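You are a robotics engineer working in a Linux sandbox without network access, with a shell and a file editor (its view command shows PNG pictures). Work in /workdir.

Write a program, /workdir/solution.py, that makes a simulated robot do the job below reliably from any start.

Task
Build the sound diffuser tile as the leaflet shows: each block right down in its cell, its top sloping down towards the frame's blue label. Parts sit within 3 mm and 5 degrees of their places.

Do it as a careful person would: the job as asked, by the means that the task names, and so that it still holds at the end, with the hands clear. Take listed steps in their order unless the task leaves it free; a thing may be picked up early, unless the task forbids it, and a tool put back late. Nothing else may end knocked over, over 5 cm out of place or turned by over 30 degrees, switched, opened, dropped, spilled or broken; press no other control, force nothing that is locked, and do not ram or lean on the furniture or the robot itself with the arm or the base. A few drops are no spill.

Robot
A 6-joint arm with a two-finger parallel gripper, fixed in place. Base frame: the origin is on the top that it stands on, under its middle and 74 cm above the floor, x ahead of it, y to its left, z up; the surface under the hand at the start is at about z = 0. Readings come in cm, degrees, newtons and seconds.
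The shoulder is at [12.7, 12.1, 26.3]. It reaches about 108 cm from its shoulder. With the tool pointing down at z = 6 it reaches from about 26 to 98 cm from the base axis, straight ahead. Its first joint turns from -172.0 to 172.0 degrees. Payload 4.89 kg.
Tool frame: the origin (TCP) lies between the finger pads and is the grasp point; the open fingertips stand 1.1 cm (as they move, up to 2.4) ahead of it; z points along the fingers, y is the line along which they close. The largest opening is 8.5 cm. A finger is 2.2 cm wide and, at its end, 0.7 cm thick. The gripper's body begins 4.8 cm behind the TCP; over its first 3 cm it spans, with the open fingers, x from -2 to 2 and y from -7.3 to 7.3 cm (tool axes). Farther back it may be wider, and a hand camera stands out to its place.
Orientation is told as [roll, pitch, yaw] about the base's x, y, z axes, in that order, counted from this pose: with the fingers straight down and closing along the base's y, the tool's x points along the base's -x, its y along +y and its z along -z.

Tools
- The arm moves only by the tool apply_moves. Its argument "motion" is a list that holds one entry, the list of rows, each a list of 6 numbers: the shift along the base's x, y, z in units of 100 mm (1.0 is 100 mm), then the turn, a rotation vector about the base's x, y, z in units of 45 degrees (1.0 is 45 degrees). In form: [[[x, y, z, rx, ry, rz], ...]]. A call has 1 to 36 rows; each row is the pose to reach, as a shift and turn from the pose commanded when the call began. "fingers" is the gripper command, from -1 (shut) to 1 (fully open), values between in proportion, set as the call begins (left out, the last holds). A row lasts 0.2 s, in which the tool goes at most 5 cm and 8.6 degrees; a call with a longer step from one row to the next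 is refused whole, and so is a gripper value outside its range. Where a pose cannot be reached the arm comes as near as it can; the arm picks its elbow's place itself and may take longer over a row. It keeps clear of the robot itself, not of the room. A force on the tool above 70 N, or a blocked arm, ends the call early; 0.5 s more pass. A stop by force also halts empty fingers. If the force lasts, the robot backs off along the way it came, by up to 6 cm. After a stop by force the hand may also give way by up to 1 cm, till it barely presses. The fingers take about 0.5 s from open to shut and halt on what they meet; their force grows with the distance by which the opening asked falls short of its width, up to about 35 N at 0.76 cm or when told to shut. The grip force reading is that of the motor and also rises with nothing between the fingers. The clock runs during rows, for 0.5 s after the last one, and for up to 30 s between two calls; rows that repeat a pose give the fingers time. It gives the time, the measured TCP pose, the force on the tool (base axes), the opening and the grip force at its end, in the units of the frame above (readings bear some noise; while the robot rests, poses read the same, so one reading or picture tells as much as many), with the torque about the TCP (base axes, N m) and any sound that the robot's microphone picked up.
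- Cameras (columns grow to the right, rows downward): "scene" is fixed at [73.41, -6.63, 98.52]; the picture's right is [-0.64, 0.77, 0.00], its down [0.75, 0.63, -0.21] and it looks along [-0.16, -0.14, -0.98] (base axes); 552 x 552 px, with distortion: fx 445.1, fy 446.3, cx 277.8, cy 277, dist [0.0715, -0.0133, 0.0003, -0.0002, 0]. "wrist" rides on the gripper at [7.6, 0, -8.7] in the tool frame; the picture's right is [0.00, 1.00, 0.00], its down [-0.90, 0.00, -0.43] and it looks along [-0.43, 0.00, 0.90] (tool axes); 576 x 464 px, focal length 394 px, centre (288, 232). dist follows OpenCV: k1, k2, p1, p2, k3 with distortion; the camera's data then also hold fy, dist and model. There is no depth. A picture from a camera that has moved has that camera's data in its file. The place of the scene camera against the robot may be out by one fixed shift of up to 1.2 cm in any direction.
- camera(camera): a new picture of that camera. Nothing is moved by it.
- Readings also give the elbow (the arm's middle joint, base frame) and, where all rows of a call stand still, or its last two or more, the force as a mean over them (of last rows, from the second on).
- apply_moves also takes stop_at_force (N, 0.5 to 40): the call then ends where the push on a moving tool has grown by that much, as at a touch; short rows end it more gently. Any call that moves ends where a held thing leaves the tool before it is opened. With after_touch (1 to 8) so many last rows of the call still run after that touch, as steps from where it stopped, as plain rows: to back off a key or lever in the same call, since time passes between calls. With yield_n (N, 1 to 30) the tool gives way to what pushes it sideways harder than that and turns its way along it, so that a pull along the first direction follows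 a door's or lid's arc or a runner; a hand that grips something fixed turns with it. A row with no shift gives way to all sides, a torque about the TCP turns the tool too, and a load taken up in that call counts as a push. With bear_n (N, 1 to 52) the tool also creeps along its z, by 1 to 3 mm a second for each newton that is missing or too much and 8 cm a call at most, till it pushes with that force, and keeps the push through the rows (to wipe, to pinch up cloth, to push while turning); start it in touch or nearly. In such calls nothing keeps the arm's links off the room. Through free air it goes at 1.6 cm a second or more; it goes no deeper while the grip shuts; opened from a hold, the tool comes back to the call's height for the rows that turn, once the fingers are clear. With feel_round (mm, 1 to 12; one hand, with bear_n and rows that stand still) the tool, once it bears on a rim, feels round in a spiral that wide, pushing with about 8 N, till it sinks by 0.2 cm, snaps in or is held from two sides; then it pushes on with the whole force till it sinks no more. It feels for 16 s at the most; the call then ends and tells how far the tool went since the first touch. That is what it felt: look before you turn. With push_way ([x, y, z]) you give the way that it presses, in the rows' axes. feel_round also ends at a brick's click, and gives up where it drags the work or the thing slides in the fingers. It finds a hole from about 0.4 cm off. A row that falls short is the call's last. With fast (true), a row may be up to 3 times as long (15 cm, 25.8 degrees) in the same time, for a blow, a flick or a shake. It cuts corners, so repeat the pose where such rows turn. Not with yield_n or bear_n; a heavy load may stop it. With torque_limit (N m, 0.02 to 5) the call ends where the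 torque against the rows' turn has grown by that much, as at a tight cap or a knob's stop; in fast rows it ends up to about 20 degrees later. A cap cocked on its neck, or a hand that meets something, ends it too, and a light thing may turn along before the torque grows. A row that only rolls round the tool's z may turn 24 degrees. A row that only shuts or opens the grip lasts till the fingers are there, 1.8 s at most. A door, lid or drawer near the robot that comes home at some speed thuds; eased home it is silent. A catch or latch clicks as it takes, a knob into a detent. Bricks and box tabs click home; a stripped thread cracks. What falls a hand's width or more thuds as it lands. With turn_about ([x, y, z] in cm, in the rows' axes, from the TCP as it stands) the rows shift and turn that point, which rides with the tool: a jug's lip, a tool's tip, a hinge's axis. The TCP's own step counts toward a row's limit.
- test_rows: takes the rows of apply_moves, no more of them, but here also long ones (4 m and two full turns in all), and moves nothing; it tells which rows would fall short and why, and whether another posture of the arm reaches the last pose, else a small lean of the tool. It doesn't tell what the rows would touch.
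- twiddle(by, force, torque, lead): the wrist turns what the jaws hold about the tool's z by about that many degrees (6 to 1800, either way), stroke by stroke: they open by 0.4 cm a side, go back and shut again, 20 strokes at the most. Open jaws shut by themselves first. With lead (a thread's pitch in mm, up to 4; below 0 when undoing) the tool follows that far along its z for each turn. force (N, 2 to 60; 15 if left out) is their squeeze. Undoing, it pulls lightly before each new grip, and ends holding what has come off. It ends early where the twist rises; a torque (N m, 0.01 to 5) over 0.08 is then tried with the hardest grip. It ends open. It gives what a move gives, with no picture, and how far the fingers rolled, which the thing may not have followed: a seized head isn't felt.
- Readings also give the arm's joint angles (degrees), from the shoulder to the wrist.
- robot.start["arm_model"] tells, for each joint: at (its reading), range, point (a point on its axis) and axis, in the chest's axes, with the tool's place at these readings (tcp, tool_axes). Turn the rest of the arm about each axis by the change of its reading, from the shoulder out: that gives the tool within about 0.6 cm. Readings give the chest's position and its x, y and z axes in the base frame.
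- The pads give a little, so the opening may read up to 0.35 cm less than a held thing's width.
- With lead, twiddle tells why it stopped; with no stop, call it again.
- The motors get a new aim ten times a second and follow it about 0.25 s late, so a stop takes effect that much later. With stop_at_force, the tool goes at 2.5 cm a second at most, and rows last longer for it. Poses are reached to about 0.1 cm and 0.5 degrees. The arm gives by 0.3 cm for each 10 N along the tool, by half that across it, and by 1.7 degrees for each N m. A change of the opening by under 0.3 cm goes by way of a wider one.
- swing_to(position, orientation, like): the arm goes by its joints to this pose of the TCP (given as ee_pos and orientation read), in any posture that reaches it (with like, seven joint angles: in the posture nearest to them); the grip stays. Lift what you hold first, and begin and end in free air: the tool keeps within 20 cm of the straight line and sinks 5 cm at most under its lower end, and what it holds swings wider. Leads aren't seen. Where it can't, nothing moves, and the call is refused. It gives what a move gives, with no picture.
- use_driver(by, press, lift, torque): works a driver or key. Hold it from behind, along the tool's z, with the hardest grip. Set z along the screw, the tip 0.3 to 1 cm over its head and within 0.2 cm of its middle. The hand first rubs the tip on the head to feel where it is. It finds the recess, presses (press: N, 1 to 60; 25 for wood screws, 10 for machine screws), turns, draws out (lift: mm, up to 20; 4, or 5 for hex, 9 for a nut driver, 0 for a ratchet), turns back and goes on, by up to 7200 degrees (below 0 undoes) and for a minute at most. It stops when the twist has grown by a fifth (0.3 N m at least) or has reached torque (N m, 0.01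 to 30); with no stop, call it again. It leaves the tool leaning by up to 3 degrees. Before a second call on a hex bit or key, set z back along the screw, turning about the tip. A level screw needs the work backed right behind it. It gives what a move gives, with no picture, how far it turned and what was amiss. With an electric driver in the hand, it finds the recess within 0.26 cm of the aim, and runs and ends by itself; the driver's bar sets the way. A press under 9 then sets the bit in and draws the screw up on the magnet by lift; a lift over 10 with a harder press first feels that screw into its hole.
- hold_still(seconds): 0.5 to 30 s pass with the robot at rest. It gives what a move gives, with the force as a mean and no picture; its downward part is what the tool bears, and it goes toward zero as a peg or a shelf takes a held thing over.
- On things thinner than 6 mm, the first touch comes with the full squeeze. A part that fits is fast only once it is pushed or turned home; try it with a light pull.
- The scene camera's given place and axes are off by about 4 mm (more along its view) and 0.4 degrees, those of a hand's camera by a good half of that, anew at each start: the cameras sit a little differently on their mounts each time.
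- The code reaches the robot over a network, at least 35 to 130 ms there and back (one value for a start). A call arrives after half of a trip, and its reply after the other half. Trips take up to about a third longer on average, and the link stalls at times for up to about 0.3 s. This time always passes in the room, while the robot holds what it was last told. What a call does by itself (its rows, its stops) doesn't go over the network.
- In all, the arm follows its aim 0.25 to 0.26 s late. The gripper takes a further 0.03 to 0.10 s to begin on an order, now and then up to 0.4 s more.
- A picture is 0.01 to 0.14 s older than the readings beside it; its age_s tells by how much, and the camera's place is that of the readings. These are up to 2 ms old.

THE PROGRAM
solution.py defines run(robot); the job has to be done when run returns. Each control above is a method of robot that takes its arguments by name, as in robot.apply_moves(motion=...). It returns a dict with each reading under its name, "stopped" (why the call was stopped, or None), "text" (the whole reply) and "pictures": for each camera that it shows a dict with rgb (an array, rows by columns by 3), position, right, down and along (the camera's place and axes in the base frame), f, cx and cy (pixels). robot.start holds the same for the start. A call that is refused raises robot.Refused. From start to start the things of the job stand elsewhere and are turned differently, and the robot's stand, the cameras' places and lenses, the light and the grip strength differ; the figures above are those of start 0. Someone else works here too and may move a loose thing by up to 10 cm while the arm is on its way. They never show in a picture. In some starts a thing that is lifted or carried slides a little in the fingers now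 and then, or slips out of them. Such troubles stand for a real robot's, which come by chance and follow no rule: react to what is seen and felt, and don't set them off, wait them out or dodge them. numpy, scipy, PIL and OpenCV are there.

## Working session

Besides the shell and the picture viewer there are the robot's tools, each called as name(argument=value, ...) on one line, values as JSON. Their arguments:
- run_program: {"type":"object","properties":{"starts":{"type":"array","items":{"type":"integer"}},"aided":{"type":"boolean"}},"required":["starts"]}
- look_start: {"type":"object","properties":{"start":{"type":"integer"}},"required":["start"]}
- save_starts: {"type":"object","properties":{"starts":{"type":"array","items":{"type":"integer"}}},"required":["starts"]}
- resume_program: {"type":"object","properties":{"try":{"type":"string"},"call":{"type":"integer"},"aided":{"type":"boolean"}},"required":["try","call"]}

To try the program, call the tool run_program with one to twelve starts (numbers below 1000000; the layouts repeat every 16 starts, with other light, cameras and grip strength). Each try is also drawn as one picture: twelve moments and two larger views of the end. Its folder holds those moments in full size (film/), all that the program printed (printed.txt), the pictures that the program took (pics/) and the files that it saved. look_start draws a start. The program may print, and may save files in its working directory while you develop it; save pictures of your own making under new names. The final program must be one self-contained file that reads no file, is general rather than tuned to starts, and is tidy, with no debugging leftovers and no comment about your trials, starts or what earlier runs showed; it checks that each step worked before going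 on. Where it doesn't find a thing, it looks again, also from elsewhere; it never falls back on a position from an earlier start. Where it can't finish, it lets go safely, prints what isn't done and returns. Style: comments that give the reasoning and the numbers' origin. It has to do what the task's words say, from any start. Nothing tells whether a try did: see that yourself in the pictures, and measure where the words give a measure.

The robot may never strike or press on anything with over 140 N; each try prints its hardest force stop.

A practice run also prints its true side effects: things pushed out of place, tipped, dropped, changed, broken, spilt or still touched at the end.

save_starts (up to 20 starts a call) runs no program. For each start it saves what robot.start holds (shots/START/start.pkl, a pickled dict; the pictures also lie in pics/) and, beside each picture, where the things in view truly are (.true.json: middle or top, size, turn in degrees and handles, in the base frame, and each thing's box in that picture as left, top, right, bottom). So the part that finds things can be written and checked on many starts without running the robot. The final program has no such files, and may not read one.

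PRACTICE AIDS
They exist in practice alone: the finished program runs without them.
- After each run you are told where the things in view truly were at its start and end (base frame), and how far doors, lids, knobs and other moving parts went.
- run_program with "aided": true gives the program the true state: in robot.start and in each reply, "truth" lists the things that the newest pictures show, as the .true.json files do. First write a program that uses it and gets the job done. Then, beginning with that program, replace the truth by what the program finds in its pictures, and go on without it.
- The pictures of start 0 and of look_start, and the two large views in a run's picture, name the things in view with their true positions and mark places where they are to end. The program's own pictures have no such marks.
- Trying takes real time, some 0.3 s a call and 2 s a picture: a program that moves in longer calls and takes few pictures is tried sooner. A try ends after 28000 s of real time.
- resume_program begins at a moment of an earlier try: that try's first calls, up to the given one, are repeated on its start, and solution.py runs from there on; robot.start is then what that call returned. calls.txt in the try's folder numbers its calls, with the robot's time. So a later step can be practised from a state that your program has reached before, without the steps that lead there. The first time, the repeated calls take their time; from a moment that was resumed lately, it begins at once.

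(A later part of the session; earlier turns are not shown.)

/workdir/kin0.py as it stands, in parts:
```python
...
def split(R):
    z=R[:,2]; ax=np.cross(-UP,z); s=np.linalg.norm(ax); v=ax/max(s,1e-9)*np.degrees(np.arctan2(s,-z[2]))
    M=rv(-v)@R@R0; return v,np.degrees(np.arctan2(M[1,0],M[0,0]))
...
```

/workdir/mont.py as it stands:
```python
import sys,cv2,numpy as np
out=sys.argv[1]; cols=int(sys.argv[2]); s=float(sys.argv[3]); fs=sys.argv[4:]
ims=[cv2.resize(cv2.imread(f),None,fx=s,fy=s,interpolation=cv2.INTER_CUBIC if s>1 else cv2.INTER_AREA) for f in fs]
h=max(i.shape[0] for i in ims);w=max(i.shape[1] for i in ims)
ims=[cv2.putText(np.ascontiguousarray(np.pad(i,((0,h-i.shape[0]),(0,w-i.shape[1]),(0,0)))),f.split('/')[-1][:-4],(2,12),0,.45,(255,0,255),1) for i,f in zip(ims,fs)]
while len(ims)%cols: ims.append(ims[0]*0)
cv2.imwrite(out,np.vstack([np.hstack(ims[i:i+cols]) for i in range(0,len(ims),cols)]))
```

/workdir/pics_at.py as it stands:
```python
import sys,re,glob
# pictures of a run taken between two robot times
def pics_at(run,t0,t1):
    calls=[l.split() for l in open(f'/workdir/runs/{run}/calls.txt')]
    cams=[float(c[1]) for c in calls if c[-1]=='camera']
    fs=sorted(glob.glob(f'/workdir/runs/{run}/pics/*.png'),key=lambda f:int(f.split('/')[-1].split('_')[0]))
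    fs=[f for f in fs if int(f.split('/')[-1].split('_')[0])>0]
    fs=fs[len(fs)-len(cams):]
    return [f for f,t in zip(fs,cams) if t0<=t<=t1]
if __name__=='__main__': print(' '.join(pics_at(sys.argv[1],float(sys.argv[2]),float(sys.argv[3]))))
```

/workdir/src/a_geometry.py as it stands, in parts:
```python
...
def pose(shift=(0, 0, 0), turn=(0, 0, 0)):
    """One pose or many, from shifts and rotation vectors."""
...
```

run_program(starts=[2,10,12,8], aided=true)

```text
start 2: the program ran to its end; ended at 1524 s after 602 calls; force stops 0; side effects: none; picture: runs/019_start2/film.png
truly, at the start (base frame, cm): diffuser frame middle [55.5, -33.4, 1.3], turned 176.0 degrees; short diffuser block middle [70.4, -11.3, 2.3], turned -84.0 degrees; short diffuser block middle [43.1, -10.9, 2.3], turned -173.0 degrees; medium diffuser block middle [49.2, -19.6, 3.5], turned 1.0 degrees; medium diffuser block middle [80.6, -5.7, 3.5], turned -102.0 degrees; medium diffuser block middle [36.6, -31.2, 3.5], turned 63.0 degrees; tall diffuser block middle [72.9, -39.0, 4.8], turned 82.0 degrees; tall diffuser block middle [27.0, -41.5, 4.8], turned -61.0 degrees; tall diffuser block middle [83.7, -42.5, 4.8], turned -10.0 degrees; tallest diffuser block middle [36.9, -40.1, 6.0], turned -36.0 degrees; tallest diffuser block middle [88.3, -29.4, 6.0], turned -64.0 degrees
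truly, at the end (base frame, cm): diffuser frame middle [55.5, -33.2, 1.3], turned 177.0 degrees; short diffuser block middle [57.6, -38.2, 3.4], turned 177.0 degrees; short diffuser block middle [58.2, -28.5, 3.4], turned 177.0 degrees; medium diffuser block middle [53.0, -33.0, 4.6], turned 177.0 degrees; medium diffuser block middle [63.1, -28.7, 4.6], turned 177.0 degrees; medium diffuser block middle [47.9, -37.6, 4.6], turned 177.0 degrees; tall diffuser block middle [74.2, -36.5, 2.3], turned -71.0 degrees; tall diffuser block middle [53.4, -28.2, 5.9], turned 176.0 degrees; tall diffuser block middle [62.6, -38.5, 5.9], turned 177.0 degrees; tallest diffuser block middle [36.9, -40.1, 6.0], turned -36.0 degrees; tallest diffuser block middle [88.3, -29.4, 6.0], turned -64.0 degrees; output valve middle [11.4, -29.0, 5.5], turned 180.0 degrees
Looking again: a yellow block is not where it was.
Looking again: the block slipped out.
Looking again: no yellow block can be gripped.
Looking again: the block slipped out.
Looking again: the arm was stopped on its way.
Looking again: the arm was stopped on its way.
Looking again: the arm was stopped on its way.
Looking again: the arm was stopped on its way.
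Looking again: no teal block can be gripped.
Looking again: the block slipped out.
Looking again: no white block can be gripped.
Looking again: no white block can be gripped.
Looking again: no white block can be gripped.
Looking again: the frame is not where it was.
Looking again: no white block can be gripped.
Looking again: no white block can be gripped.
Looking again: no white block can be gripped.
Looking again: no white block can be gripped.
Looking again: no white block can be gripped.
Looking again: a white block is not where it was.
Looking again: no white block can be gripped.
Looking again: a white block is not where it was.
Looking again: no white block can be gripped.
Looking again: no white block can be gripped.
Looking again: no white block can be gripped.
Looking again: no white block can be gripped.
Looking again: no white block can be gripped.
Not done: the white block in row 2, column 4 of the map.
Not done: the red block in row 1, column 3 of the map.
Not done: the red block in row 2, column 2 of the map.

start 10: the program ran to its end; ended at 1240 s after 555 calls; force stops 0; side effects: tile block2 was dropped, not set down; tile block5 was dropped, not set down; tile block9 was dropped, not set down; picture: runs/019_start10/film.png
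truly, at the start (base frame, cm): diffuser frame middle [58.8, -28.1, 1.3], turned 157.0 degrees; short diffuser block middle [78.1, -25.7, 2.3], turned -123.0 degrees; short diffuser block middle [35.7, -11.5, 2.3], turned -175.0 degrees; medium diffuser block middle [48.3, -11.2, 3.5], turned 31.0 degrees; medium diffuser block middle [81.0, -11.9, 3.5], turned 117.0 degrees; medium diffuser block middle [37.6, -21.9, 3.5], turned 92.0 degrees; tall diffuser block middle [81.3, -33.4, 4.8], turned -130.0 degrees; tall diffuser block middle [28.3, -32.1, 4.8], turned -136.0 degrees; tall diffuser block middle [85.2, -44.0, 4.8], turned -10.0 degrees; tallest diffuser block middle [33.1, -48.1, 6.0], turned 179.0 degrees; tallest diffuser block middle [91.3, -23.8, 6.0], turned -58.0 degrees; leaflet middle [59.0, -57.3, 20.3], turned 178.0 degrees; output valve middle [11.4, -29.0, 5.5], turned 180.0 degrees; valve shield middle [10.7, -37.5, 2.7], turned 0.0 degrees; rectifier valve middle [5.2, -29.0, 5.7], turned -180.0 degrees; small valve middle [8.4, -23.0, 3.9], turned 180.0 degrees
truly, at the end (base frame, cm): diffuser frame middle [59.0, -27.8, 1.3], turned 157.0 degrees; short diffuser block middle [59.4, -33.3, 3.4], turned 157.0 degrees; short diffuser block middle [63.2, -24.3, 3.4], turned 157.0 degrees; medium diffuser block middle [50.4, -29.5, 4.6], turned 157.0 degrees; medium diffuser block middle [67.6, -26.1, 4.6], turned 157.0 degrees; medium diffuser block middle [56.8, -26.9, 4.6], turned 157.0 degrees; tall diffuser block middle [52.3, -25.1, 5.9], turned 157.0 degrees; tall diffuser block middle [58.7, -22.4, 5.9], turned 157.0 degrees; tall diffuser block middle [63.9, -35.2, 5.9], turned 157.0 degrees; tallest diffuser block middle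 [54.9, -31.4, 7.1], turned 157.0 degrees; tallest diffuser block middle [95.2, -33.5, 2.3], turned -112.0 degrees
Looking again: the block slipped out.
Looking again: a yellow block is not where it was.
Looking again: the block slipped out.
Looking again: the arm was stopped on its way.
Looking again: the block slipped out.
Looking again: the block in the fingers can't be made out.
Looking again: the arm was stopped on its way.
Looking again: no white block can be gripped.
Looking again: the block in the fingers can't be made out.
Looking again: the block slipped out.
Looking again: no red block can be gripped.
Looking again: no red block can be gripped.
Looking again: no red block can be gripped.
Looking again: no red block can be gripped.
Looking again: no red block can be gripped.
Looking again: no red block can be gripped.
Looking again: no red block can be gripped.
Looking again: no red block can be gripped.
Looking again: no red block can be gripped.
Looking again: no red block can be gripped.
Looking again: no red block can be gripped.
Looking again: no red block can be gripped.
Looking again: no red block can be gripped.
Looking again: no red block can be gripped.
Looking again: no red block can be gripped.
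Looking again: no red block can be gripped.
Looking again: no red block can be gripped.
Not done: the red block in row 2, column 2 of the map.

start 12: the program ran to its end; ended at 782 s after 327 calls; force stops 0; side effects: tile block8 was dropped, not set down; tile block5 was dropped, not set down; tile block4 was dropped, not set down; picture: runs/019_start12/film.png
truly, at the start (base frame, cm): diffuser frame middle [52.0, -33.6, 1.3], turned 170.0 degrees; short diffuser block middle [70.5, -22.7, 2.3], turned -113.0 degrees; short diffuser block middle [29.2, -19.7, 2.3], turned -177.0 degrees; medium diffuser block middle [38.8, -16.4, 3.5], turned 23.0 degrees; medium diffuser block middle [85.7, -10.0, 3.5], turned 99.0 degrees; medium diffuser block middle [31.6, -30.4, 3.5], turned 85.0 degrees; tall diffuser block middle [72.9, -33.7, 4.8], turned 163.0 degrees; tall diffuser block middle [22.2, -37.1, 4.8], turned -105.0 degrees; tall diffuser block middle [75.0, -41.2, 4.8], turned -21.0 degrees; tallest diffuser block middle [31.2, -40.5, 6.0], turned 66.0 degrees; tallest diffuser block middle [87.3, -44.3, 6.0], turned 137.0 degrees; leaflet middle [53.0, -57.4, 20.3], turned 180.0 degrees; output valve middle [6.4, -29.0, 5.5], turned 180.0 degrees
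truly, at the end (base frame, cm): diffuser frame middle [52.0, -32.8, 1.3], turned 167.0 degrees; short diffuser block middle [53.4, -38.1, 3.4], turned 167.0 degrees; short diffuser block middle [55.5, -28.7, 3.4], turned 167.0 degrees; medium diffuser block middle [43.8, -36.0, 4.6], turned 167.0 degrees; medium diffuser block middle [49.7, -32.3, 4.6], turned 167.0 degrees; medium diffuser block middle [60.3, -29.7, 4.6], turned 167.0 degrees; tall diffuser block middle [58.1, -39.2, 5.9], turned 167.0 degrees; tall diffuser block middle [44.9, -31.3, 5.9], turned 167.0 degrees; tall diffuser block middle [50.7, -27.5, 5.9], turned 168.0 degrees; tallest diffuser block middle [54.4, -33.4, 7.1], turned 167.0 degrees; tallest diffuser block middle [48.6, -37.1, 7.1], turned 168.0 degrees; leaflet middle [53.0, -57.4, 20.3], turned 180.0 degrees
Looking again: the block slipped out.
Looking again: the block slipped out.
Looking again: the arm was stopped on its way.
Looking again: the block slipped out.
Looking again: the block slipped out.
The tile is built.

start 8: the program ran to its end; ended at 752 s after 354 calls; force stops 0; side effects: tile block8 was dropped, not set down; tile block5 was dropped, not set down; tile block4 was dropped, not set down; picture: runs/019_start8/film.png
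truly, at the start (base frame, cm): diffuser frame middle [47.6, -36.3, 1.3], turned -65.0 degrees; short diffuser block middle [67.1, -20.7, 2.3], turned -117.0 degrees; short diffuser block middle [14.6, -32.2, 2.3], turned -154.0 degrees; medium diffuser block middle [37.5, -16.1, 3.5], turned -52.0 degrees; medium diffuser block middle [80.0, -28.8, 3.5], turned -170.0 degrees; tall diffuser block middle [65.8, -32.6, 4.8], turned -66.0 degrees; tall diffuser block middle [21.7, -40.7, 4.8], turned 18.0 degrees; tall diffuser block middle [68.4, -39.5, 4.8], turned -4.0 degrees; tallest diffuser block middle [28.8, -39.7, 6.0], turned -16.0 degrees; tallest diffuser block middle [78.4, -41.7, 6.0], turned 104.0 degrees; leaflet middle [47.5, -57.5, 20.3], turned -178.0 degrees
truly, at the end (base frame, cm): diffuser frame middle [47.1, -35.6, 1.3], turned -65.0 degrees; short diffuser block middle [41.7, -35.6, 3.4], turned -65.0 degrees; short diffuser block middle [50.5, -31.4, 3.4], turned -65.0 degrees; medium diffuser block middle [54.7, -40.2, 4.6], turned -64.0 degrees; medium diffuser block middle [48.1, -37.8, 4.6], turned -64.0 degrees; medium diffuser block middle [39.6, -31.1, 4.6], turned -65.0 degrees; tall diffuser block middle [43.7, -40.0, 5.9], turned -65.0 degrees; tall diffuser block middle [50.2, -42.2, 5.9], turned -65.0 degrees; tall diffuser block middle [48.4, -26.9, 5.9], turned -65.0 degrees; tallest diffuser block middle [46.1, -33.4, 7.1], turned -65.0 degrees; tallest diffuser block middle [52.5, -35.7, 7.1], turned -65.0 degrees; leaflet middle [47.5, -57.5, 20.3], turned -178.0 degrees
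Looking again: the block slipped out.
Looking again: the block slipped out.
Looking again: the block slipped out.
Looking again: the block slipped out.
The tile is built.
```

```bash
cd /workdir; cat > lg.sh <<'E'
#!/bin/bash
grep -v "  first\|  push\| frame 0\|cameras\| seat (\|^[a-z]\|bearings\|leaflet\|before closing 0.[6-9]" /workdir/runs/$1/log.txt | sed 's/^[0-9]*s //; s/stopped in row/row/; s/the commanded pose.*one//' | cut -c1-${2:-220}
E
chmod +x lg.sh; ./lg.sh 019_start2 | sed -n 1,75p
```

```text
t=38 survey [] 19 [('r', 37.0, -40.2, 5.6, -37, 1.0), ('r', 88.4, -29.4, 5.6, -63, 1.0), ('t', 49.2, -19.6, 3.1, 2, 1.0), ('t', 36.7, -31.3, 3.1, 63, 1.0), ('t', 80.3, -5.9, 3.1, -95, 1.0), ('y', 43.1, -10.9, 1.8, -174, 
t=51 examine yellow 0.88 0.87 0.04 0.81 1.00 0.00
t=56 before closing 0.06 0.18 [-0.01 -0.03 -0.01]
t=56 SETBACK a yellow block is not where it was None [ 43.17 -10.96   4.09] 
t=71 survey ['yellow'] 22 [('r', 88.4, -29.4, 5.6, -63, 1.0), ('r', 37.0, -40.2, 5.6, -35, 1.0), ('t', 49.2, -19.6, 3.1, 1, 1.0), ('t', 36.7, -31.2, 3.1, 63, 1.0), ('t', 80.7, -5.6, 3.1, -12, 1.0), ('y', 70.4, -11.2, 1.8
t=89 survey [] 18 [('r', 37.0, -40.1, 5.6, -36, 1.0), ('r', 88.4, -29.4, 5.6, -64, 1.0), ('t', 49.2, -19.6, 3.1, 1, 1.0), ('t', 36.7, -31.2, 3.1, 63, 1.0), ('t', 80.6, -5.6, 3.1, -102, 1.0), ('y', 70.4, -11.2, 1.8, -83, 
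t=108 examine yellow 0.87 0.93 0.10 0.60 1.00 0.00
t=131 HARNESS drop yellow tile 5
t=134 SETBACK the block slipped out None [ 60.   -37.59   9.14] 
t=149 survey [] 17 [('r', 88.4, -29.3, 5.6, -64, 1.0), ('r', 37.0, -40.2, 5.6, -36, 1.0), ('t', 80.6, -5.7, 3.1, -102, 1.0), ('t', 49.2, -19.6, 3.1, 2, 1.0), ('t', 36.7, -31.2, 3.1, 63, 1.0), ('y', 41.7, -2.5, 1.8, -179,
t=160 examine yellow 0.84 0.90 0.18 6.16 1.00 0.00
t=164 examine yellow 0.85 0.88 0.04 0.23 1.00 0.00
t=181 hold 0.86 [-0.04 -0.01  0.09] 0.19
t=188 in (2, 1) -0.06 [-0.24  0.96  8.49]
t=197 examine white 0.88 0.93 0.09 0.13 1.00 0.00
t=212 hold 0.95 [-0.03 -0.05  0.03] 0.56
t=218 down 0.05 [-0.1  0.3  0.5]
t=221 examine white 0.94 0.94 0.02 0.42 1.00 0.00
t=221 SETBACK no yellow block can be gripped None [ 76.5  -29.99  16.11] 
t=236 survey [] 16 [('r', 37.0, -40.1, 5.6, -35, 1.0), ('r', 88.4, -29.3, 5.6, -64, 1.0), ('t', 49.2, -19.6, 3.1, 1, 1.0), ('t', 36.7, -31.2, 3.1, 63, 1.0), ('t', 81.2, -5.9, 3.1, -12, 1.0), ('w', 27.1, -41.6, 4.3, -62, 
t=257 examine yellow 0.86 0.93 0.15 1.75 0.78 2.96
t=277 hold 0.90 [ 0.07  0.03 -0.02] 0.88
t=282 down 0.12 [ 0.4 -1.1  0.7]
t=285 examine yellow 0.91 0.91 0.05 0.25 1.00 0.00
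t=294 examine yellow 0.84 0.83 0.06 0.28 1.00 0.00
t=309 hold 0.83 [0.   0.01 0.1 ] 0.82
t=316 in (0, 1) -0.12 [-2.54  1.04  7.31]
t=328 examine teal 0.82 0.89 0.07 0.25 1.00 0.00
t=348 HARNESS drop teal bench 15
t=351 SETBACK the block slipped out None [ 48.41 -26.97  20.63] 
t=363 survey ['teal'] 23 [('r', 37.0, -40.1, 5.6, -36, 1.0), ('r', 88.4, -29.4, 5.6, -64, 1.0), ('t', 36.7, -31.2, 3.1, 63, 1.0), ('w', 27.1, -41.6, 4.3, -62, 1.0), ('w', 83.8, -42.5, 4.3, -9, 1.0), ('w', 76.7, -30.0, 4.
t=388 survey [] 28 [('r', 37.0, -40.1, 5.6, -36, 1.0), ('r', 88.4, -29.3, 5.6, -64, 1.0), ('t', 36.7, -31.2, 3.1, 63, 1.0), ('t', 80.6, -5.6, 3.1, 78, 1.0), ('w', 76.7, -30.0, 4.3, 80, 1.0), ('w', 83.8, -42.4, 4.3, -10, 
t=426 examine teal 0.83 0.92 0.09 0.79 1.00 0.00
t=445 SETBACK the arm was stopped on its way row 3: the force on the tool changed by as much as was asked; the commanded pose now lies on the row's line, as far along as the tool got [ 47.88 -37.93  11.21] time: 445.3
t=446 hold 0.94 [-0.03  0.01  0.07] 0.40
t=456 hold 0.96 [-0.01 -0.01  0.01] 0.20
t=462 down 0.18 [-0.1 -0.2  0.8]
t=465 examine teal 0.95 0.95 0.20 0.00 1.00 0.00
t=477 survey [] 20 [('r', 37.0, -40.2, 5.6, -36, 1.0), ('r', 88.4, -29.4, 5.6, -64, 1.0), ('t', 80.6, -5.7, 3.1, -102, 1.0), ('t', 49.6, -12.1, 3.1, -160, 1.0), ('w', 83.8, -42.4, 4.3, -10, 1.0), ('w', 76.6, -30.0, 4.3, 
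t=501 examine teal 0.84 0.92 0.10 0.03 1.00 0.00
t=517 SETBACK the arm was stopped on its way row 3: the force on the tool changed by as much as was asked; the commanded pose now lies on the row's line, as far along as the tool got [ 47.85 -37.74  11.31] time: 517.2
t=518 hold 0.88 [ 0.02 -0.06  0.04] 0.65
t=528 hold 0.91 [ 0.02 -0.   -0.13] 0.74
t=533 down 0.17 [ 0.4 -0.1 -0.7]
t=537 examine teal 0.93 0.93 0.16 0.09 1.00 0.00
t=547 survey [] 1 [('r', 37.0, -40.1, 5.6, -36, 1.0), ('r', 88.4, -29.4, 5.6, -63, 1.0), ('t', 61.7, -15.1, 3.1, -160, 1.0), ('t', 80.6, -5.6, 3.1, -102, 1.0), ('w', 76.7, -29.9, 4.3, 80, 1.0), ('w', 83.9, -42.4, 4.3, -9
t=565 examine teal 0.87 0.91 0.01 0.05 1.00 0.00
t=581 SETBACK the arm was stopped on its way row 3: the force on the tool changed by as much as was asked; the commanded pose now lies on the row's line, as far along as the tool got [ 48.02 -37.62  11.26] time: 581.3
t=582 hold 0.89 [0.06 0.08 0.03] 0.21
t=592 hold 0.87 [-0.03  0.   -0.04] 0.35
t=597 down 0.13 [-0.2  0.1  1.3]
t=600 examine teal 0.90 0.90 0.13 0.13 1.00 0.00
t=616 survey [] 19 [('r', 88.4, -29.3, 5.6, -64, 1.0), ('r', 37.0, -40.1, 5.6, -36, 1.0), ('t', 80.6, -5.7, 3.1, -102, 1.0), ('w', 83.8, -42.4, 4.3, -11, 1.0), ('w', 76.6, -30.0, 4.3, 80, 1.0), ('w', 27.1, -41.5, 4.3, -6
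t=642 examine teal 0.85 0.85 6.94 172.84 -0.39 6.10
t=654 examine teal 0.84 0.92 0.10 0.07 1.00 0.00
t=672 SETBACK the arm was stopped on its way row 3: the force on the tool changed by as much as was asked; the commanded pose now lies on the row's line, as far along as the tool got [ 48.05 -37.73  11.11] time: 671.8
t=673 hold 0.96 [ 0.01 -0.01  0.04] 0.47
t=683 hold 0.92 [-0.01 -0.    0.01] 0.19
t=688 down 0.10 [-0.2 -0.3  0.9]
t=691 examine teal 0.91 0.91 0.10 0.04 1.00 0.00
t=701 survey [] 24 [('r', 37.0, -40.1, 5.6, -36, 1.0), ('r', 88.4, -29.4, 5.6, -64, 1.0), ('t', 46.7, -15.1, 3.1, -160, 1.0), ('t', 64.6, -15.0, 3.1, -160, 1.0), ('w', 83.8, -42.4, 4.3, -8, 1.0), ('w', 76.6, -30.0, 4.3, 
t=722 examine teal 0.84 0.91 0.03 0.53 1.00 0.00
t=738 hold 0.91 [0.04 0.01 0.06] 0.43
t=743 in (0, 3) -0.05 [ 0.1  0.9 -0.1]
t=750 examine teal 0.87 0.91 0.03 0.33 1.00 0.00
t=765 hold 0.95 [0.05 0.03 0.07] 0.33
t=771 in (2, 0) -0.06 [-0.3 -0.4  0.8]
t=774 SETBACK no teal block can be gripped None [ 63.13 -28.83  15.64] 
t=792 survey [] 7 [('r', 37.0, -40.2, 5.6, -35, 1.0), ('r', 88.4, -29.3, 5.6, -64, 1.0), ('w', 27.1, -41.6, 4.3, -62, 1.0), ('w', 76.7, -30.0, 4.3, 80, 1.0), ('w', 83.8, -42.4, 4.3, -10, 1.0), ('t', 48.5, -29.5, 4.6, 98,
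t=812 examine teal 0.84 0.92 0.24 1.50 0.01 4.74
t=834 hold 0.96 [-0.11  0.09  0.08] 0.82
t=839 down 0.06 [0.4 0.4 0.6]
t=842 examine teal 0.91 0.91 0.09 0.21 1.00 0.00
t=856 examine teal 0.88 0.89 0.05 0.29 1.00 -0.00
t=870 hold 0.90 [-0.05  0.06  0.04] 0.49
```

```bash
cd /workdir && cat > sv.py <<'E'
import sys,re
for l in open(f'/workdir/runs/{sys.argv[1]}/log.txt'):
    if ' survey ' in l:
        t=l.split()[1]; m=re.match(r".*survey (\[.*?\]) (\d+) (\[.*\])",l); L=eval(m.group(3))
        print(t,m.group(1),m.group(2),''.join(b[0] for b in L if b[-1]==1 and abs(b[3]-dict(y=1.8,t=3.1,w=4.3,r=5.6)[b[0]])<.2),[b for b in L if b[-1]!=1 or abs(b[3]-dict(y=1.8,t=3.1,w=4.3,r=5.6)[b[0]])>=.2])
E
for r in 2 10 12 8; do echo == $r; python sv.py 019_start$r | head -24; done; ./lg.sh 019_start2 | sed -n 76,125p | grep -v survey
```

```text
== 2
t=38 [] 19 rrtttyywww []
t=71 ['yellow'] 22 rrtttywww []
t=89 [] 18 rrtttyywww []
t=149 [] 17 rrtttyywww []
t=236 [] 16 rrtttwww [('y', 58.0, -38.5, 4.4, 142, 0.77)]
t=363 ['teal'] 23 rrtwww [('t', 48.2, -31.3, 4.9, -112, -0.34)]
t=388 [] 28 rrttwww [('t', 48.2, -31.3, 4.9, -113, -0.34)]
t=477 [] 20 rrttwww [('t', 48.1, -31.2, 5.0, -111, -0.35)]
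t=547 [] 1 rrttwww [('t', 48.2, -31.1, 5.3, 127, 0.5)]
t=616 [] 19 rrtwwwtt []
t=701 [] 24 rrttwww [('t', 48.5, -29.4, 4.8, -21, -0.0)]
t=792 [] 7 rrwww [('t', 48.5, -29.5, 4.6, 98, 0.04)]
t=914 [] 19 rrww [('w', 74.0, -36.6, 2.2, -71, 0.0)]
t=1011 [] 15 rr [('w', 74.0, -36.6, 2.2, -71, 0.0)]
t=1045 [] 8 rr [('w', 74.0, -36.6, 2.2, -72, 0.0)]
t=1089 [] 22 rr [('w', 74.0, -36.7, 2.2, -71, 0.0)]
t=1120 [] 14 rr [('w', 74.0, -36.6, 2.2, -71, 0.0)]
t=1146 [] 17 rr [('w', 73.9, -36.6, 2.2, -71, 0.0)]
t=1173 [] 16 rr [('w', 74.0, -36.6, 2.2, -72, 0.0)]
t=1200 [] 16 rr [('w', 74.0, -36.7, 2.2, -72, 0.0)]
t=1234 [] 26 rrw []
t=1274 [] 5 rrw []
t=1303 [] 11 rrw []
t=1340 [] 30 rr [('w', 73.9, -36.6, 2.2, -71, 0.0)]
== 10
t=41 [] 32 rrtttyywww []
t=97 [] 32 rrtttywww [('y', 59.6, -33.7, 4.4, 99, 0.47)]
t=225 [] 28 rrtttywww []
t=311 [] 30 rrtttwww []
t=406 [] 27 rrtwww []
t=476 [] 31 rrww [('w', 73.7, -36.5, 2.2, -54, 0.0)]
t=617 [] 39 rrw []
t=647 [] 26 rr [('w', 72.6, -8.2, 2.2, -80, 0.0)]
t=729 [] 26 rrw []
t=800 [] 29 r [('r', 94.9, -33.4, 2.2, -20, 0.0)]
t=853 [] 27  [('r', 94.8, -33.4, 2.2, -21, 0.0)]
t=874 [] 26  [('r', 94.8, -33.4, 2.2, -21, 0.0)]
t=896 [] 28  [('r', 94.8, -33.4, 2.2, -21, 0.0)]
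t=930 [] 31  [('r', 94.8, -33.4, 2.2, -21, 0.0)]
t=951 [] 29  [('r', 94.8, -33.4, 2.2, -20, 0.0)]
t=968 [] 23  [('r', 94.8, -33.4, 2.2, -110, 0.0)]
t=989 [] 42 r []
t=1017 [] 28  [('r', 94.7, -33.5, 2.2, -21, 0.0)]
t=1041 [] 29 r []
t=1064 [] 33  [('r', 94.7, -33.5, 2.2, -21, 0.0)]
t=1088 [] 27  [('r', 94.9, -33.4, 2.2, -20, 0.0)]
t=1109 [] 26  [('r', 94.8, -33.4, 2.2, -20, 0.0)]
t=1132 [] 29  [('r', 94.9, -33.4, 2.2, -21, 0.0)]
t=1149 [] 28  [('r', 94.9, -33.4, 2.2, -21, 0.0)]
== 12
t=39 [] 18 rrtttyywww []
t=88 [] 20 rrtttywww [('y', 53.6, -37.8, 4.4, -143, 0.97)]
t=213 [] 17 rrttwww [('t', 35.0, -27.0, 2.2, 93, 0.0)]
t=257 [] 17 rrttwww [('t', 35.0, -27.0, 2.2, 93, 0.0)]
t=465 [] 18 rrww [('w', 57.8, -40.0, 6.5, 106, 0.5)]
t=643 [] 19 r [('r', 27.4, -41.0, 2.2, 120, 0.0)]
== 8
t=36 [] 13 rrtttyywww []
t=86 [] 14 rrtttywww [('y', 44.2, -29.3, 4.3, -146, 0.87)]
t=264 [] 15 rrtttwww []
t=441 [] 13 rrww [('w', 44.6, -14.5, 2.2, -88, 0.0)]
t=630 [] 13 r [('r', 32.4, -25.0, 2.2, -111, 0.0)]
t=878 in (1, 2) -0.03 [1.  0.3 0.4]
t=886 examine white 0.88 0.96 0.08 0.14 1.00 0.00
t=899 HARNESS drop white tile 15
t=902 SETBACK the block slipped out None [ 62.75 -36.58  23.12] 
t=935 examine white 0.87 0.86 0.05 0.39 1.00 0.00
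t=954 hold 0.98 [-0.   -0.    0.04] 0.41
t=960 in (0, 0) 0.01 [-0.4  1.1 -0.2]
t=969 examine white 0.82 0.83 0.12 1.14 1.00 0.00
t=985 hold 0.95 [ 0.01 -0.    0.02] 0.39
t=994 in (2, 2) 0.01 [-1.1  0.7  0.5]
t=997 SETBACK no white block can be gripped None [ 53.36 -28.28  17.28] 
t=1011 SETBACK no white block can be gripped None [ 80.78 -12.88  40.06] 
t=1045 SETBACK no white block can be gripped None [ 34.62 -19.11  43.41] 
t=1072 SETBACK the frame is not where it was None [ 70.71 -22.74  39.89] 
t=1089 SETBACK no white block can be gripped None [ 37.15 -32.87  43.53] 
t=1120 SETBACK no white block can be gripped None [86.15 -5.44 40.11] 
t=1146 SETBACK no white block can be gripped None [ 37.92 -31.47  44.65] 
t=1173 SETBACK no white block can be gripped None [ 88.33 -12.06  39.87] 
t=1200 SETBACK no white block can be gripped None [ 25.56 -38.75  43.84] 
t=1244 examine white 0.67 0.75 9.49 90.05 0.00 2.23
t=1254 examine white 0.66 0.60 0.10 1.66 0.00 2.23
t=1254 SETBACK a white block is not where it was None [40.98 13.03 10.21] 
t=1282 examine white 0.89 0.90 4.58 179.80 0.00 2.23
t=1282 SETBACK no white block can be gripped None [ 73.63 -36.7   16.19] 
t=1312 examine white 0.63 0.63 2.50 26.44 1.00 -0.00
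t=1318 examine white 0.63 0.61 4.70 93.68 0.00 2.23
t=1318 SETBACK a white block is not where it was None [40.74 14.54 17.08] 
t=1340 SETBACK no white block can be gripped None [ 91.6  -23.13  43.84] 
t=1377 SETBACK no white block can be gripped None [ 24.74 -23.45  43.53] 
t=1406 SETBACK no white block can be gripped None [ 72.58 -34.12  39.73] 
t=1437 SETBACK no white block can be gripped None [ 45.6  -12.4   39.96] 
t=1470 SETBACK no white block can be gripped None [ 91.57 -24.79  43.91] 
```

```bash
cd /workdir && python mont.py v/a.png 5 0.62 $(python pics_at.py 019_start2 352 364) $(python pics_at.py 019_start2 600 617)  $(python pics_at.py 019_start2 640 656) $(python pics_at.py 019_start2 810 813) $(python pics_at.py 019_start2 255 258)
```

```text
(no output)
```

View /workdir/v/a.png

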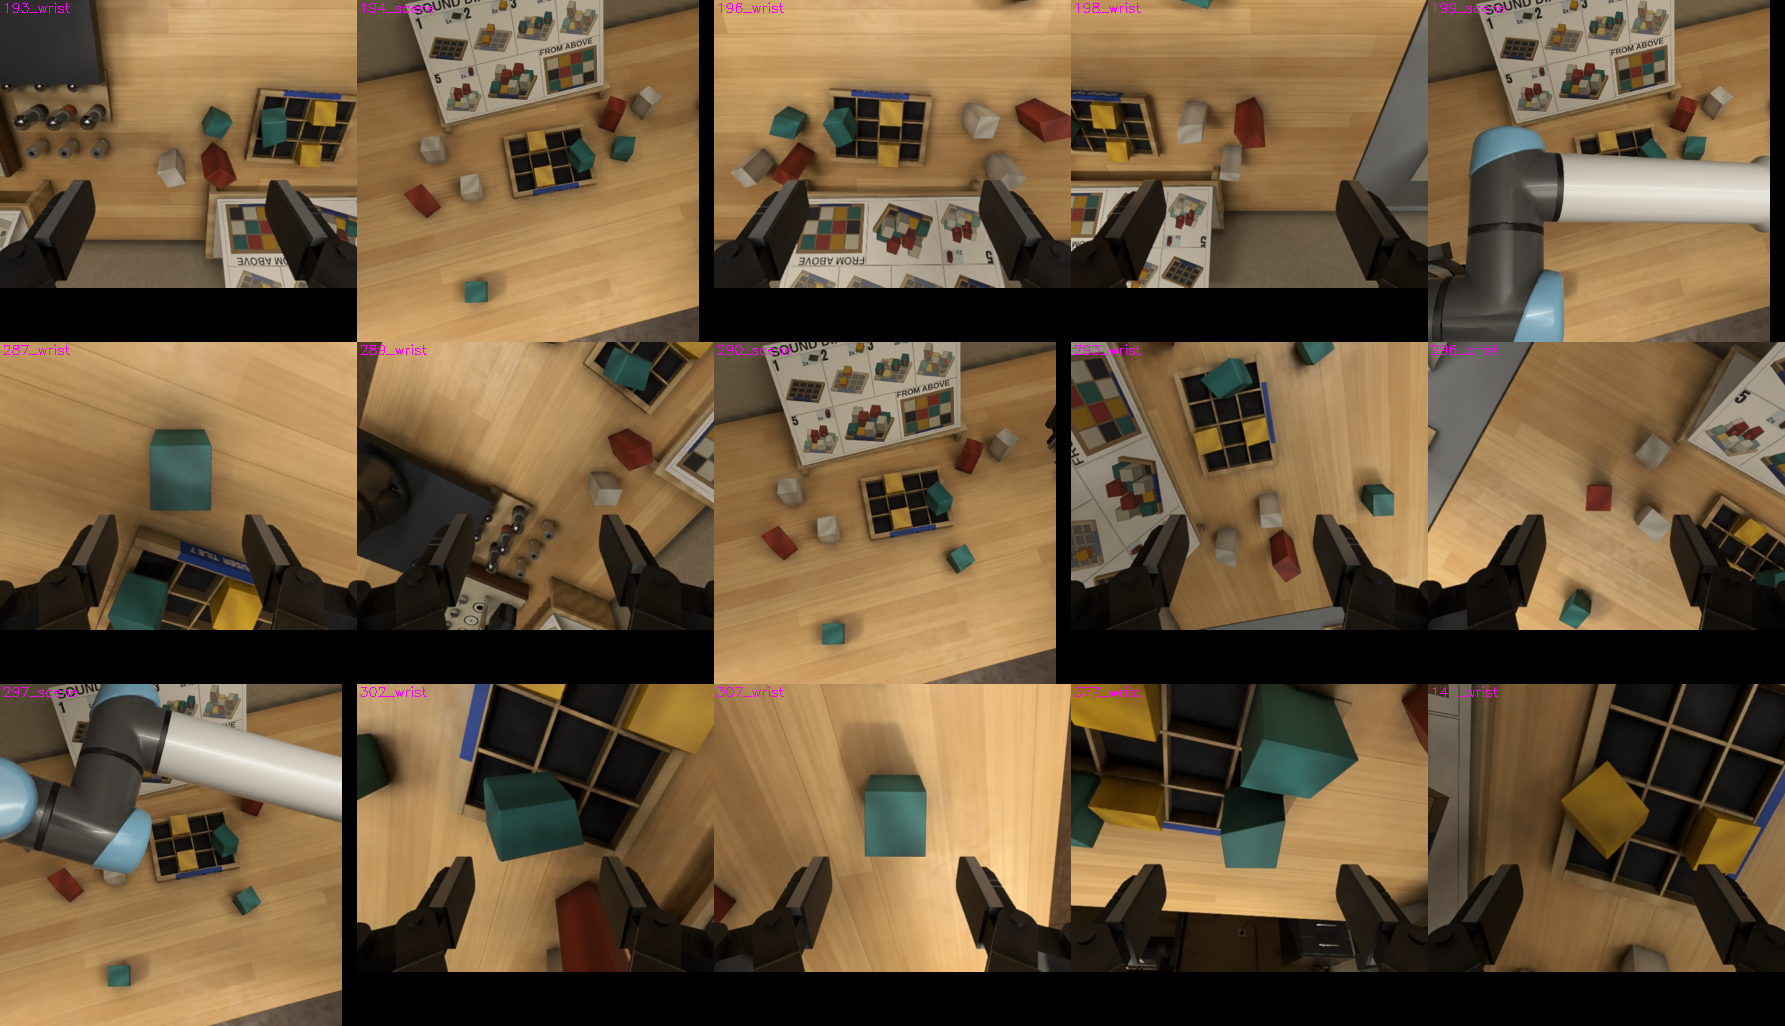

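```bash
cd /workdir && ./lg.sh 019_start10 | grep -v survey | sed -n 1,70p | cut -c1-170; ./lg.sh 019_start12 | grep -B4 -A6 "stopped on" | grep -v survey | cut -c1-170
```

```text
t=54 examine yellow 0.83 0.85 0.02 1.40 1.00 0.00
t=71 HARNESS drop yellow tile 5
t=74 SETBACK the block slipped out None [ 61.95 -31.81   9.03] 
t=120 examine yellow 0.82 0.82 0.09 0.87 1.00 0.00
t=139 hold 0.81 [-0.1  -0.06  0.13] 0.11
t=146 in (2, 1) -0.15 [-1.93 -2.38  5.91]
t=159 examine yellow 0.79 0.89 0.16 0.33 0.47 3.56
t=180 hold 0.94 [-0.34 -0.    0.23] 2.13
t=185 down 0.14 [ 0.2 -0.2  0.9]
t=188 examine yellow 0.81 0.81 0.06 0.05 1.00 0.00
t=199 examine yellow 0.75 0.90 0.12 0.19 1.00 0.00
t=204 before closing 0.07 0.07 [ 0.03 -0.03  0.03]
t=204 SETBACK a yellow block is not where it was None [ 67.63 -12.67   4.13] 
t=238 examine yellow 0.85 0.90 0.16 0.67 1.00 0.00
t=256 hold 0.92 [ 0.01  0.02 -0.01] 0.44
t=264 in (0, 1) -0.01 [-2.04  1.81  7.62]
t=272 examine teal 0.83 0.92 0.10 0.64 1.00 0.00
t=292 HARNESS drop teal bench 15
t=295 SETBACK the block slipped out None [ 48.98 -15.85  20.48] 
t=326 examine teal 0.84 0.90 0.09 0.93 1.00 0.00
t=343 hold 0.95 [ 0.01 -0.01  0.06] 0.54
t=348 in (0, 3) -0.06 [-0.4  0.4  0.4]
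t=356 examine teal 0.86 0.91 0.07 0.01 1.00 -0.00
t=370 hold 0.93 [0.06 0.08 0.07] 0.64
t=378 in (1, 2) -0.04 [ 0.2 -0.4  0.2]
t=385 examine teal 0.83 0.91 0.15 0.60 1.00 0.00
t=396 SETBACK the arm was stopped on its way row 10: the held thing left the tool;  [ 73.2  -21.54  21.72] time: 395.5
t=416 examine teal 0.87 0.92 0.10 0.24 1.00 0.00
t=430 hold 0.95 [0.05 0.07 0.08] 0.49
t=438 in (2, 0) -0.11 [-1.86  0.56  7.4 ]
t=445 examine white 0.88 0.93 0.11 0.79 1.00 -0.00
t=458 HARNESS drop white tile 15
t=460 SETBACK the block slipped out None [ 60.44 -33.12  22.96] 
t=493 examine white 0.80 0.84 0.18 0.28 1.00 0.00
t=515 hold 0.97 [-0.01  0.09  0.06] 0.48
t=522 in (0, 0) -0.05 [-1.2  0.6  0.3]
t=529 examine white 0.88 0.95 0.09 0.02 1.00 0.00
t=543 hold 0.97 [-0.06 -0.02  0.67] 0.92
t=551 in (2, 2) -0.04 [ 0.1 -0.3  0. ]
t=564 examine white 0.88 0.83 0.05 0.12 0.00 2.23
t=584 hold 0.55 [0.07 0.07 0.08] 0.52
t=584 SETBACK the block in the fingers can't be made out None [ 71.12 -13.55  11.7 ] 
t=586 hold 0.53 [0.04 0.07 0.05] 0.35
t=598 SETBACK the arm was stopped on its way row 2: the held thing left the tool;  [63.8  -9.54 16.23] time: 597.8
t=628 examine white 0.83 0.90 3.97 95.75 0.00 2.23
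t=628 SETBACK no white block can be gripped None [71.12 -7.51 17.04] 
t=672 examine white 0.78 0.84 0.17 0.59 0.00 2.23
t=695 hold 0.46 [-0.1   0.08  0.11] 0.44
t=695 SETBACK the block in the fingers can't be made out None [59.93 -5.69 11.79] 
t=698 hold 0.46 [-0.1   0.08  0.11] 0.45
t=706 hold 0.49 [-0.02  0.1   0.03] 0.47
t=711 down 0.06 [ 0.3 -1.1  0.4]
t=714 examine white 0.71 0.71 0.05 0.71 1.00 0.00
t=739 examine white 0.80 0.85 0.08 0.72 1.00 0.00
t=753 hold 0.95 [-0.02  0.01  0.01] 0.46
t=762 in (1, 3) -0.04 [-0.1 -0.2 -0.1]
t=769 examine red 0.88 0.94 0.18 8.84 1.00 0.00
t=771 examine red 0.89 0.95 0.01 0.06 1.00 0.00
t=782 HARNESS drop red bench 15
t=785 SETBACK the block slipped out None [ 85.7  -24.07  25.64] 
t=813 examine red 0.86 0.93 0.14 0.15 1.00 0.00
t=826 hold 0.94 [0.08 0.11 0.04] 0.19
t=836 in (0, 2) -0.07 [-1.2   1.56  7.58]
t=840 SETBACK no red block can be gripped None [ 54.88 -31.41  19.39] 
t=853 SETBACK no red block can be gripped None [ 86.26 -10.51  40.  ] 
t=874 SETBACK no red block can be gripped None [ 18.64 -38.07  43.66] 
t=896 SETBACK no red block can be gripped None [ 82.83 -30.47  44.57] 
t=930 SETBACK no red block can be gripped None [ 38.75 -34.8   43.66] 
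t=951 SETBACK no red block can be gripped None [87.14 -5.8  39.83] 
t=968 SETBACK no red block can be gripped None [ 47.7  -10.44  39.81] 
t=198 HARNESS drop teal bench 15
t=201 SETBACK the block slipped out None [ 35.76 -34.55  20.13] 
t=230 examine teal 0.89 0.90 0.03 0.06 1.00 -0.00
t=241 SETBACK the arm was stopped on its way row 8: the held thing left the tool;  [ 39.52 -17.61  21.05] time: 240.6
t=273 examine teal 0.88 0.87 0.06 0.31 1.00 0.00
t=295 hold 0.92 [ 0.03 -0.13  0.67] 2.03
t=300 in (0, 3) -0.01 [ 0.3 -0.1  0.7]
t=312 examine teal 0.88 0.94 0.09 89.45 1.00 0.00
t=325 examine teal 0.87 0.90 0.07 0.05 1.00 0.00
```

```bash
cd /workdir && python mont.py v/a.png 5 0.62 $(python pics_at.py 019_start10 582 587) $(python pics_at.py 019_start10 694 715)  $(python pics_at.py 019_start2 1243 1256) $(python pics_at.py 019_start2 1310 1319)
```

```text
(no output)
```

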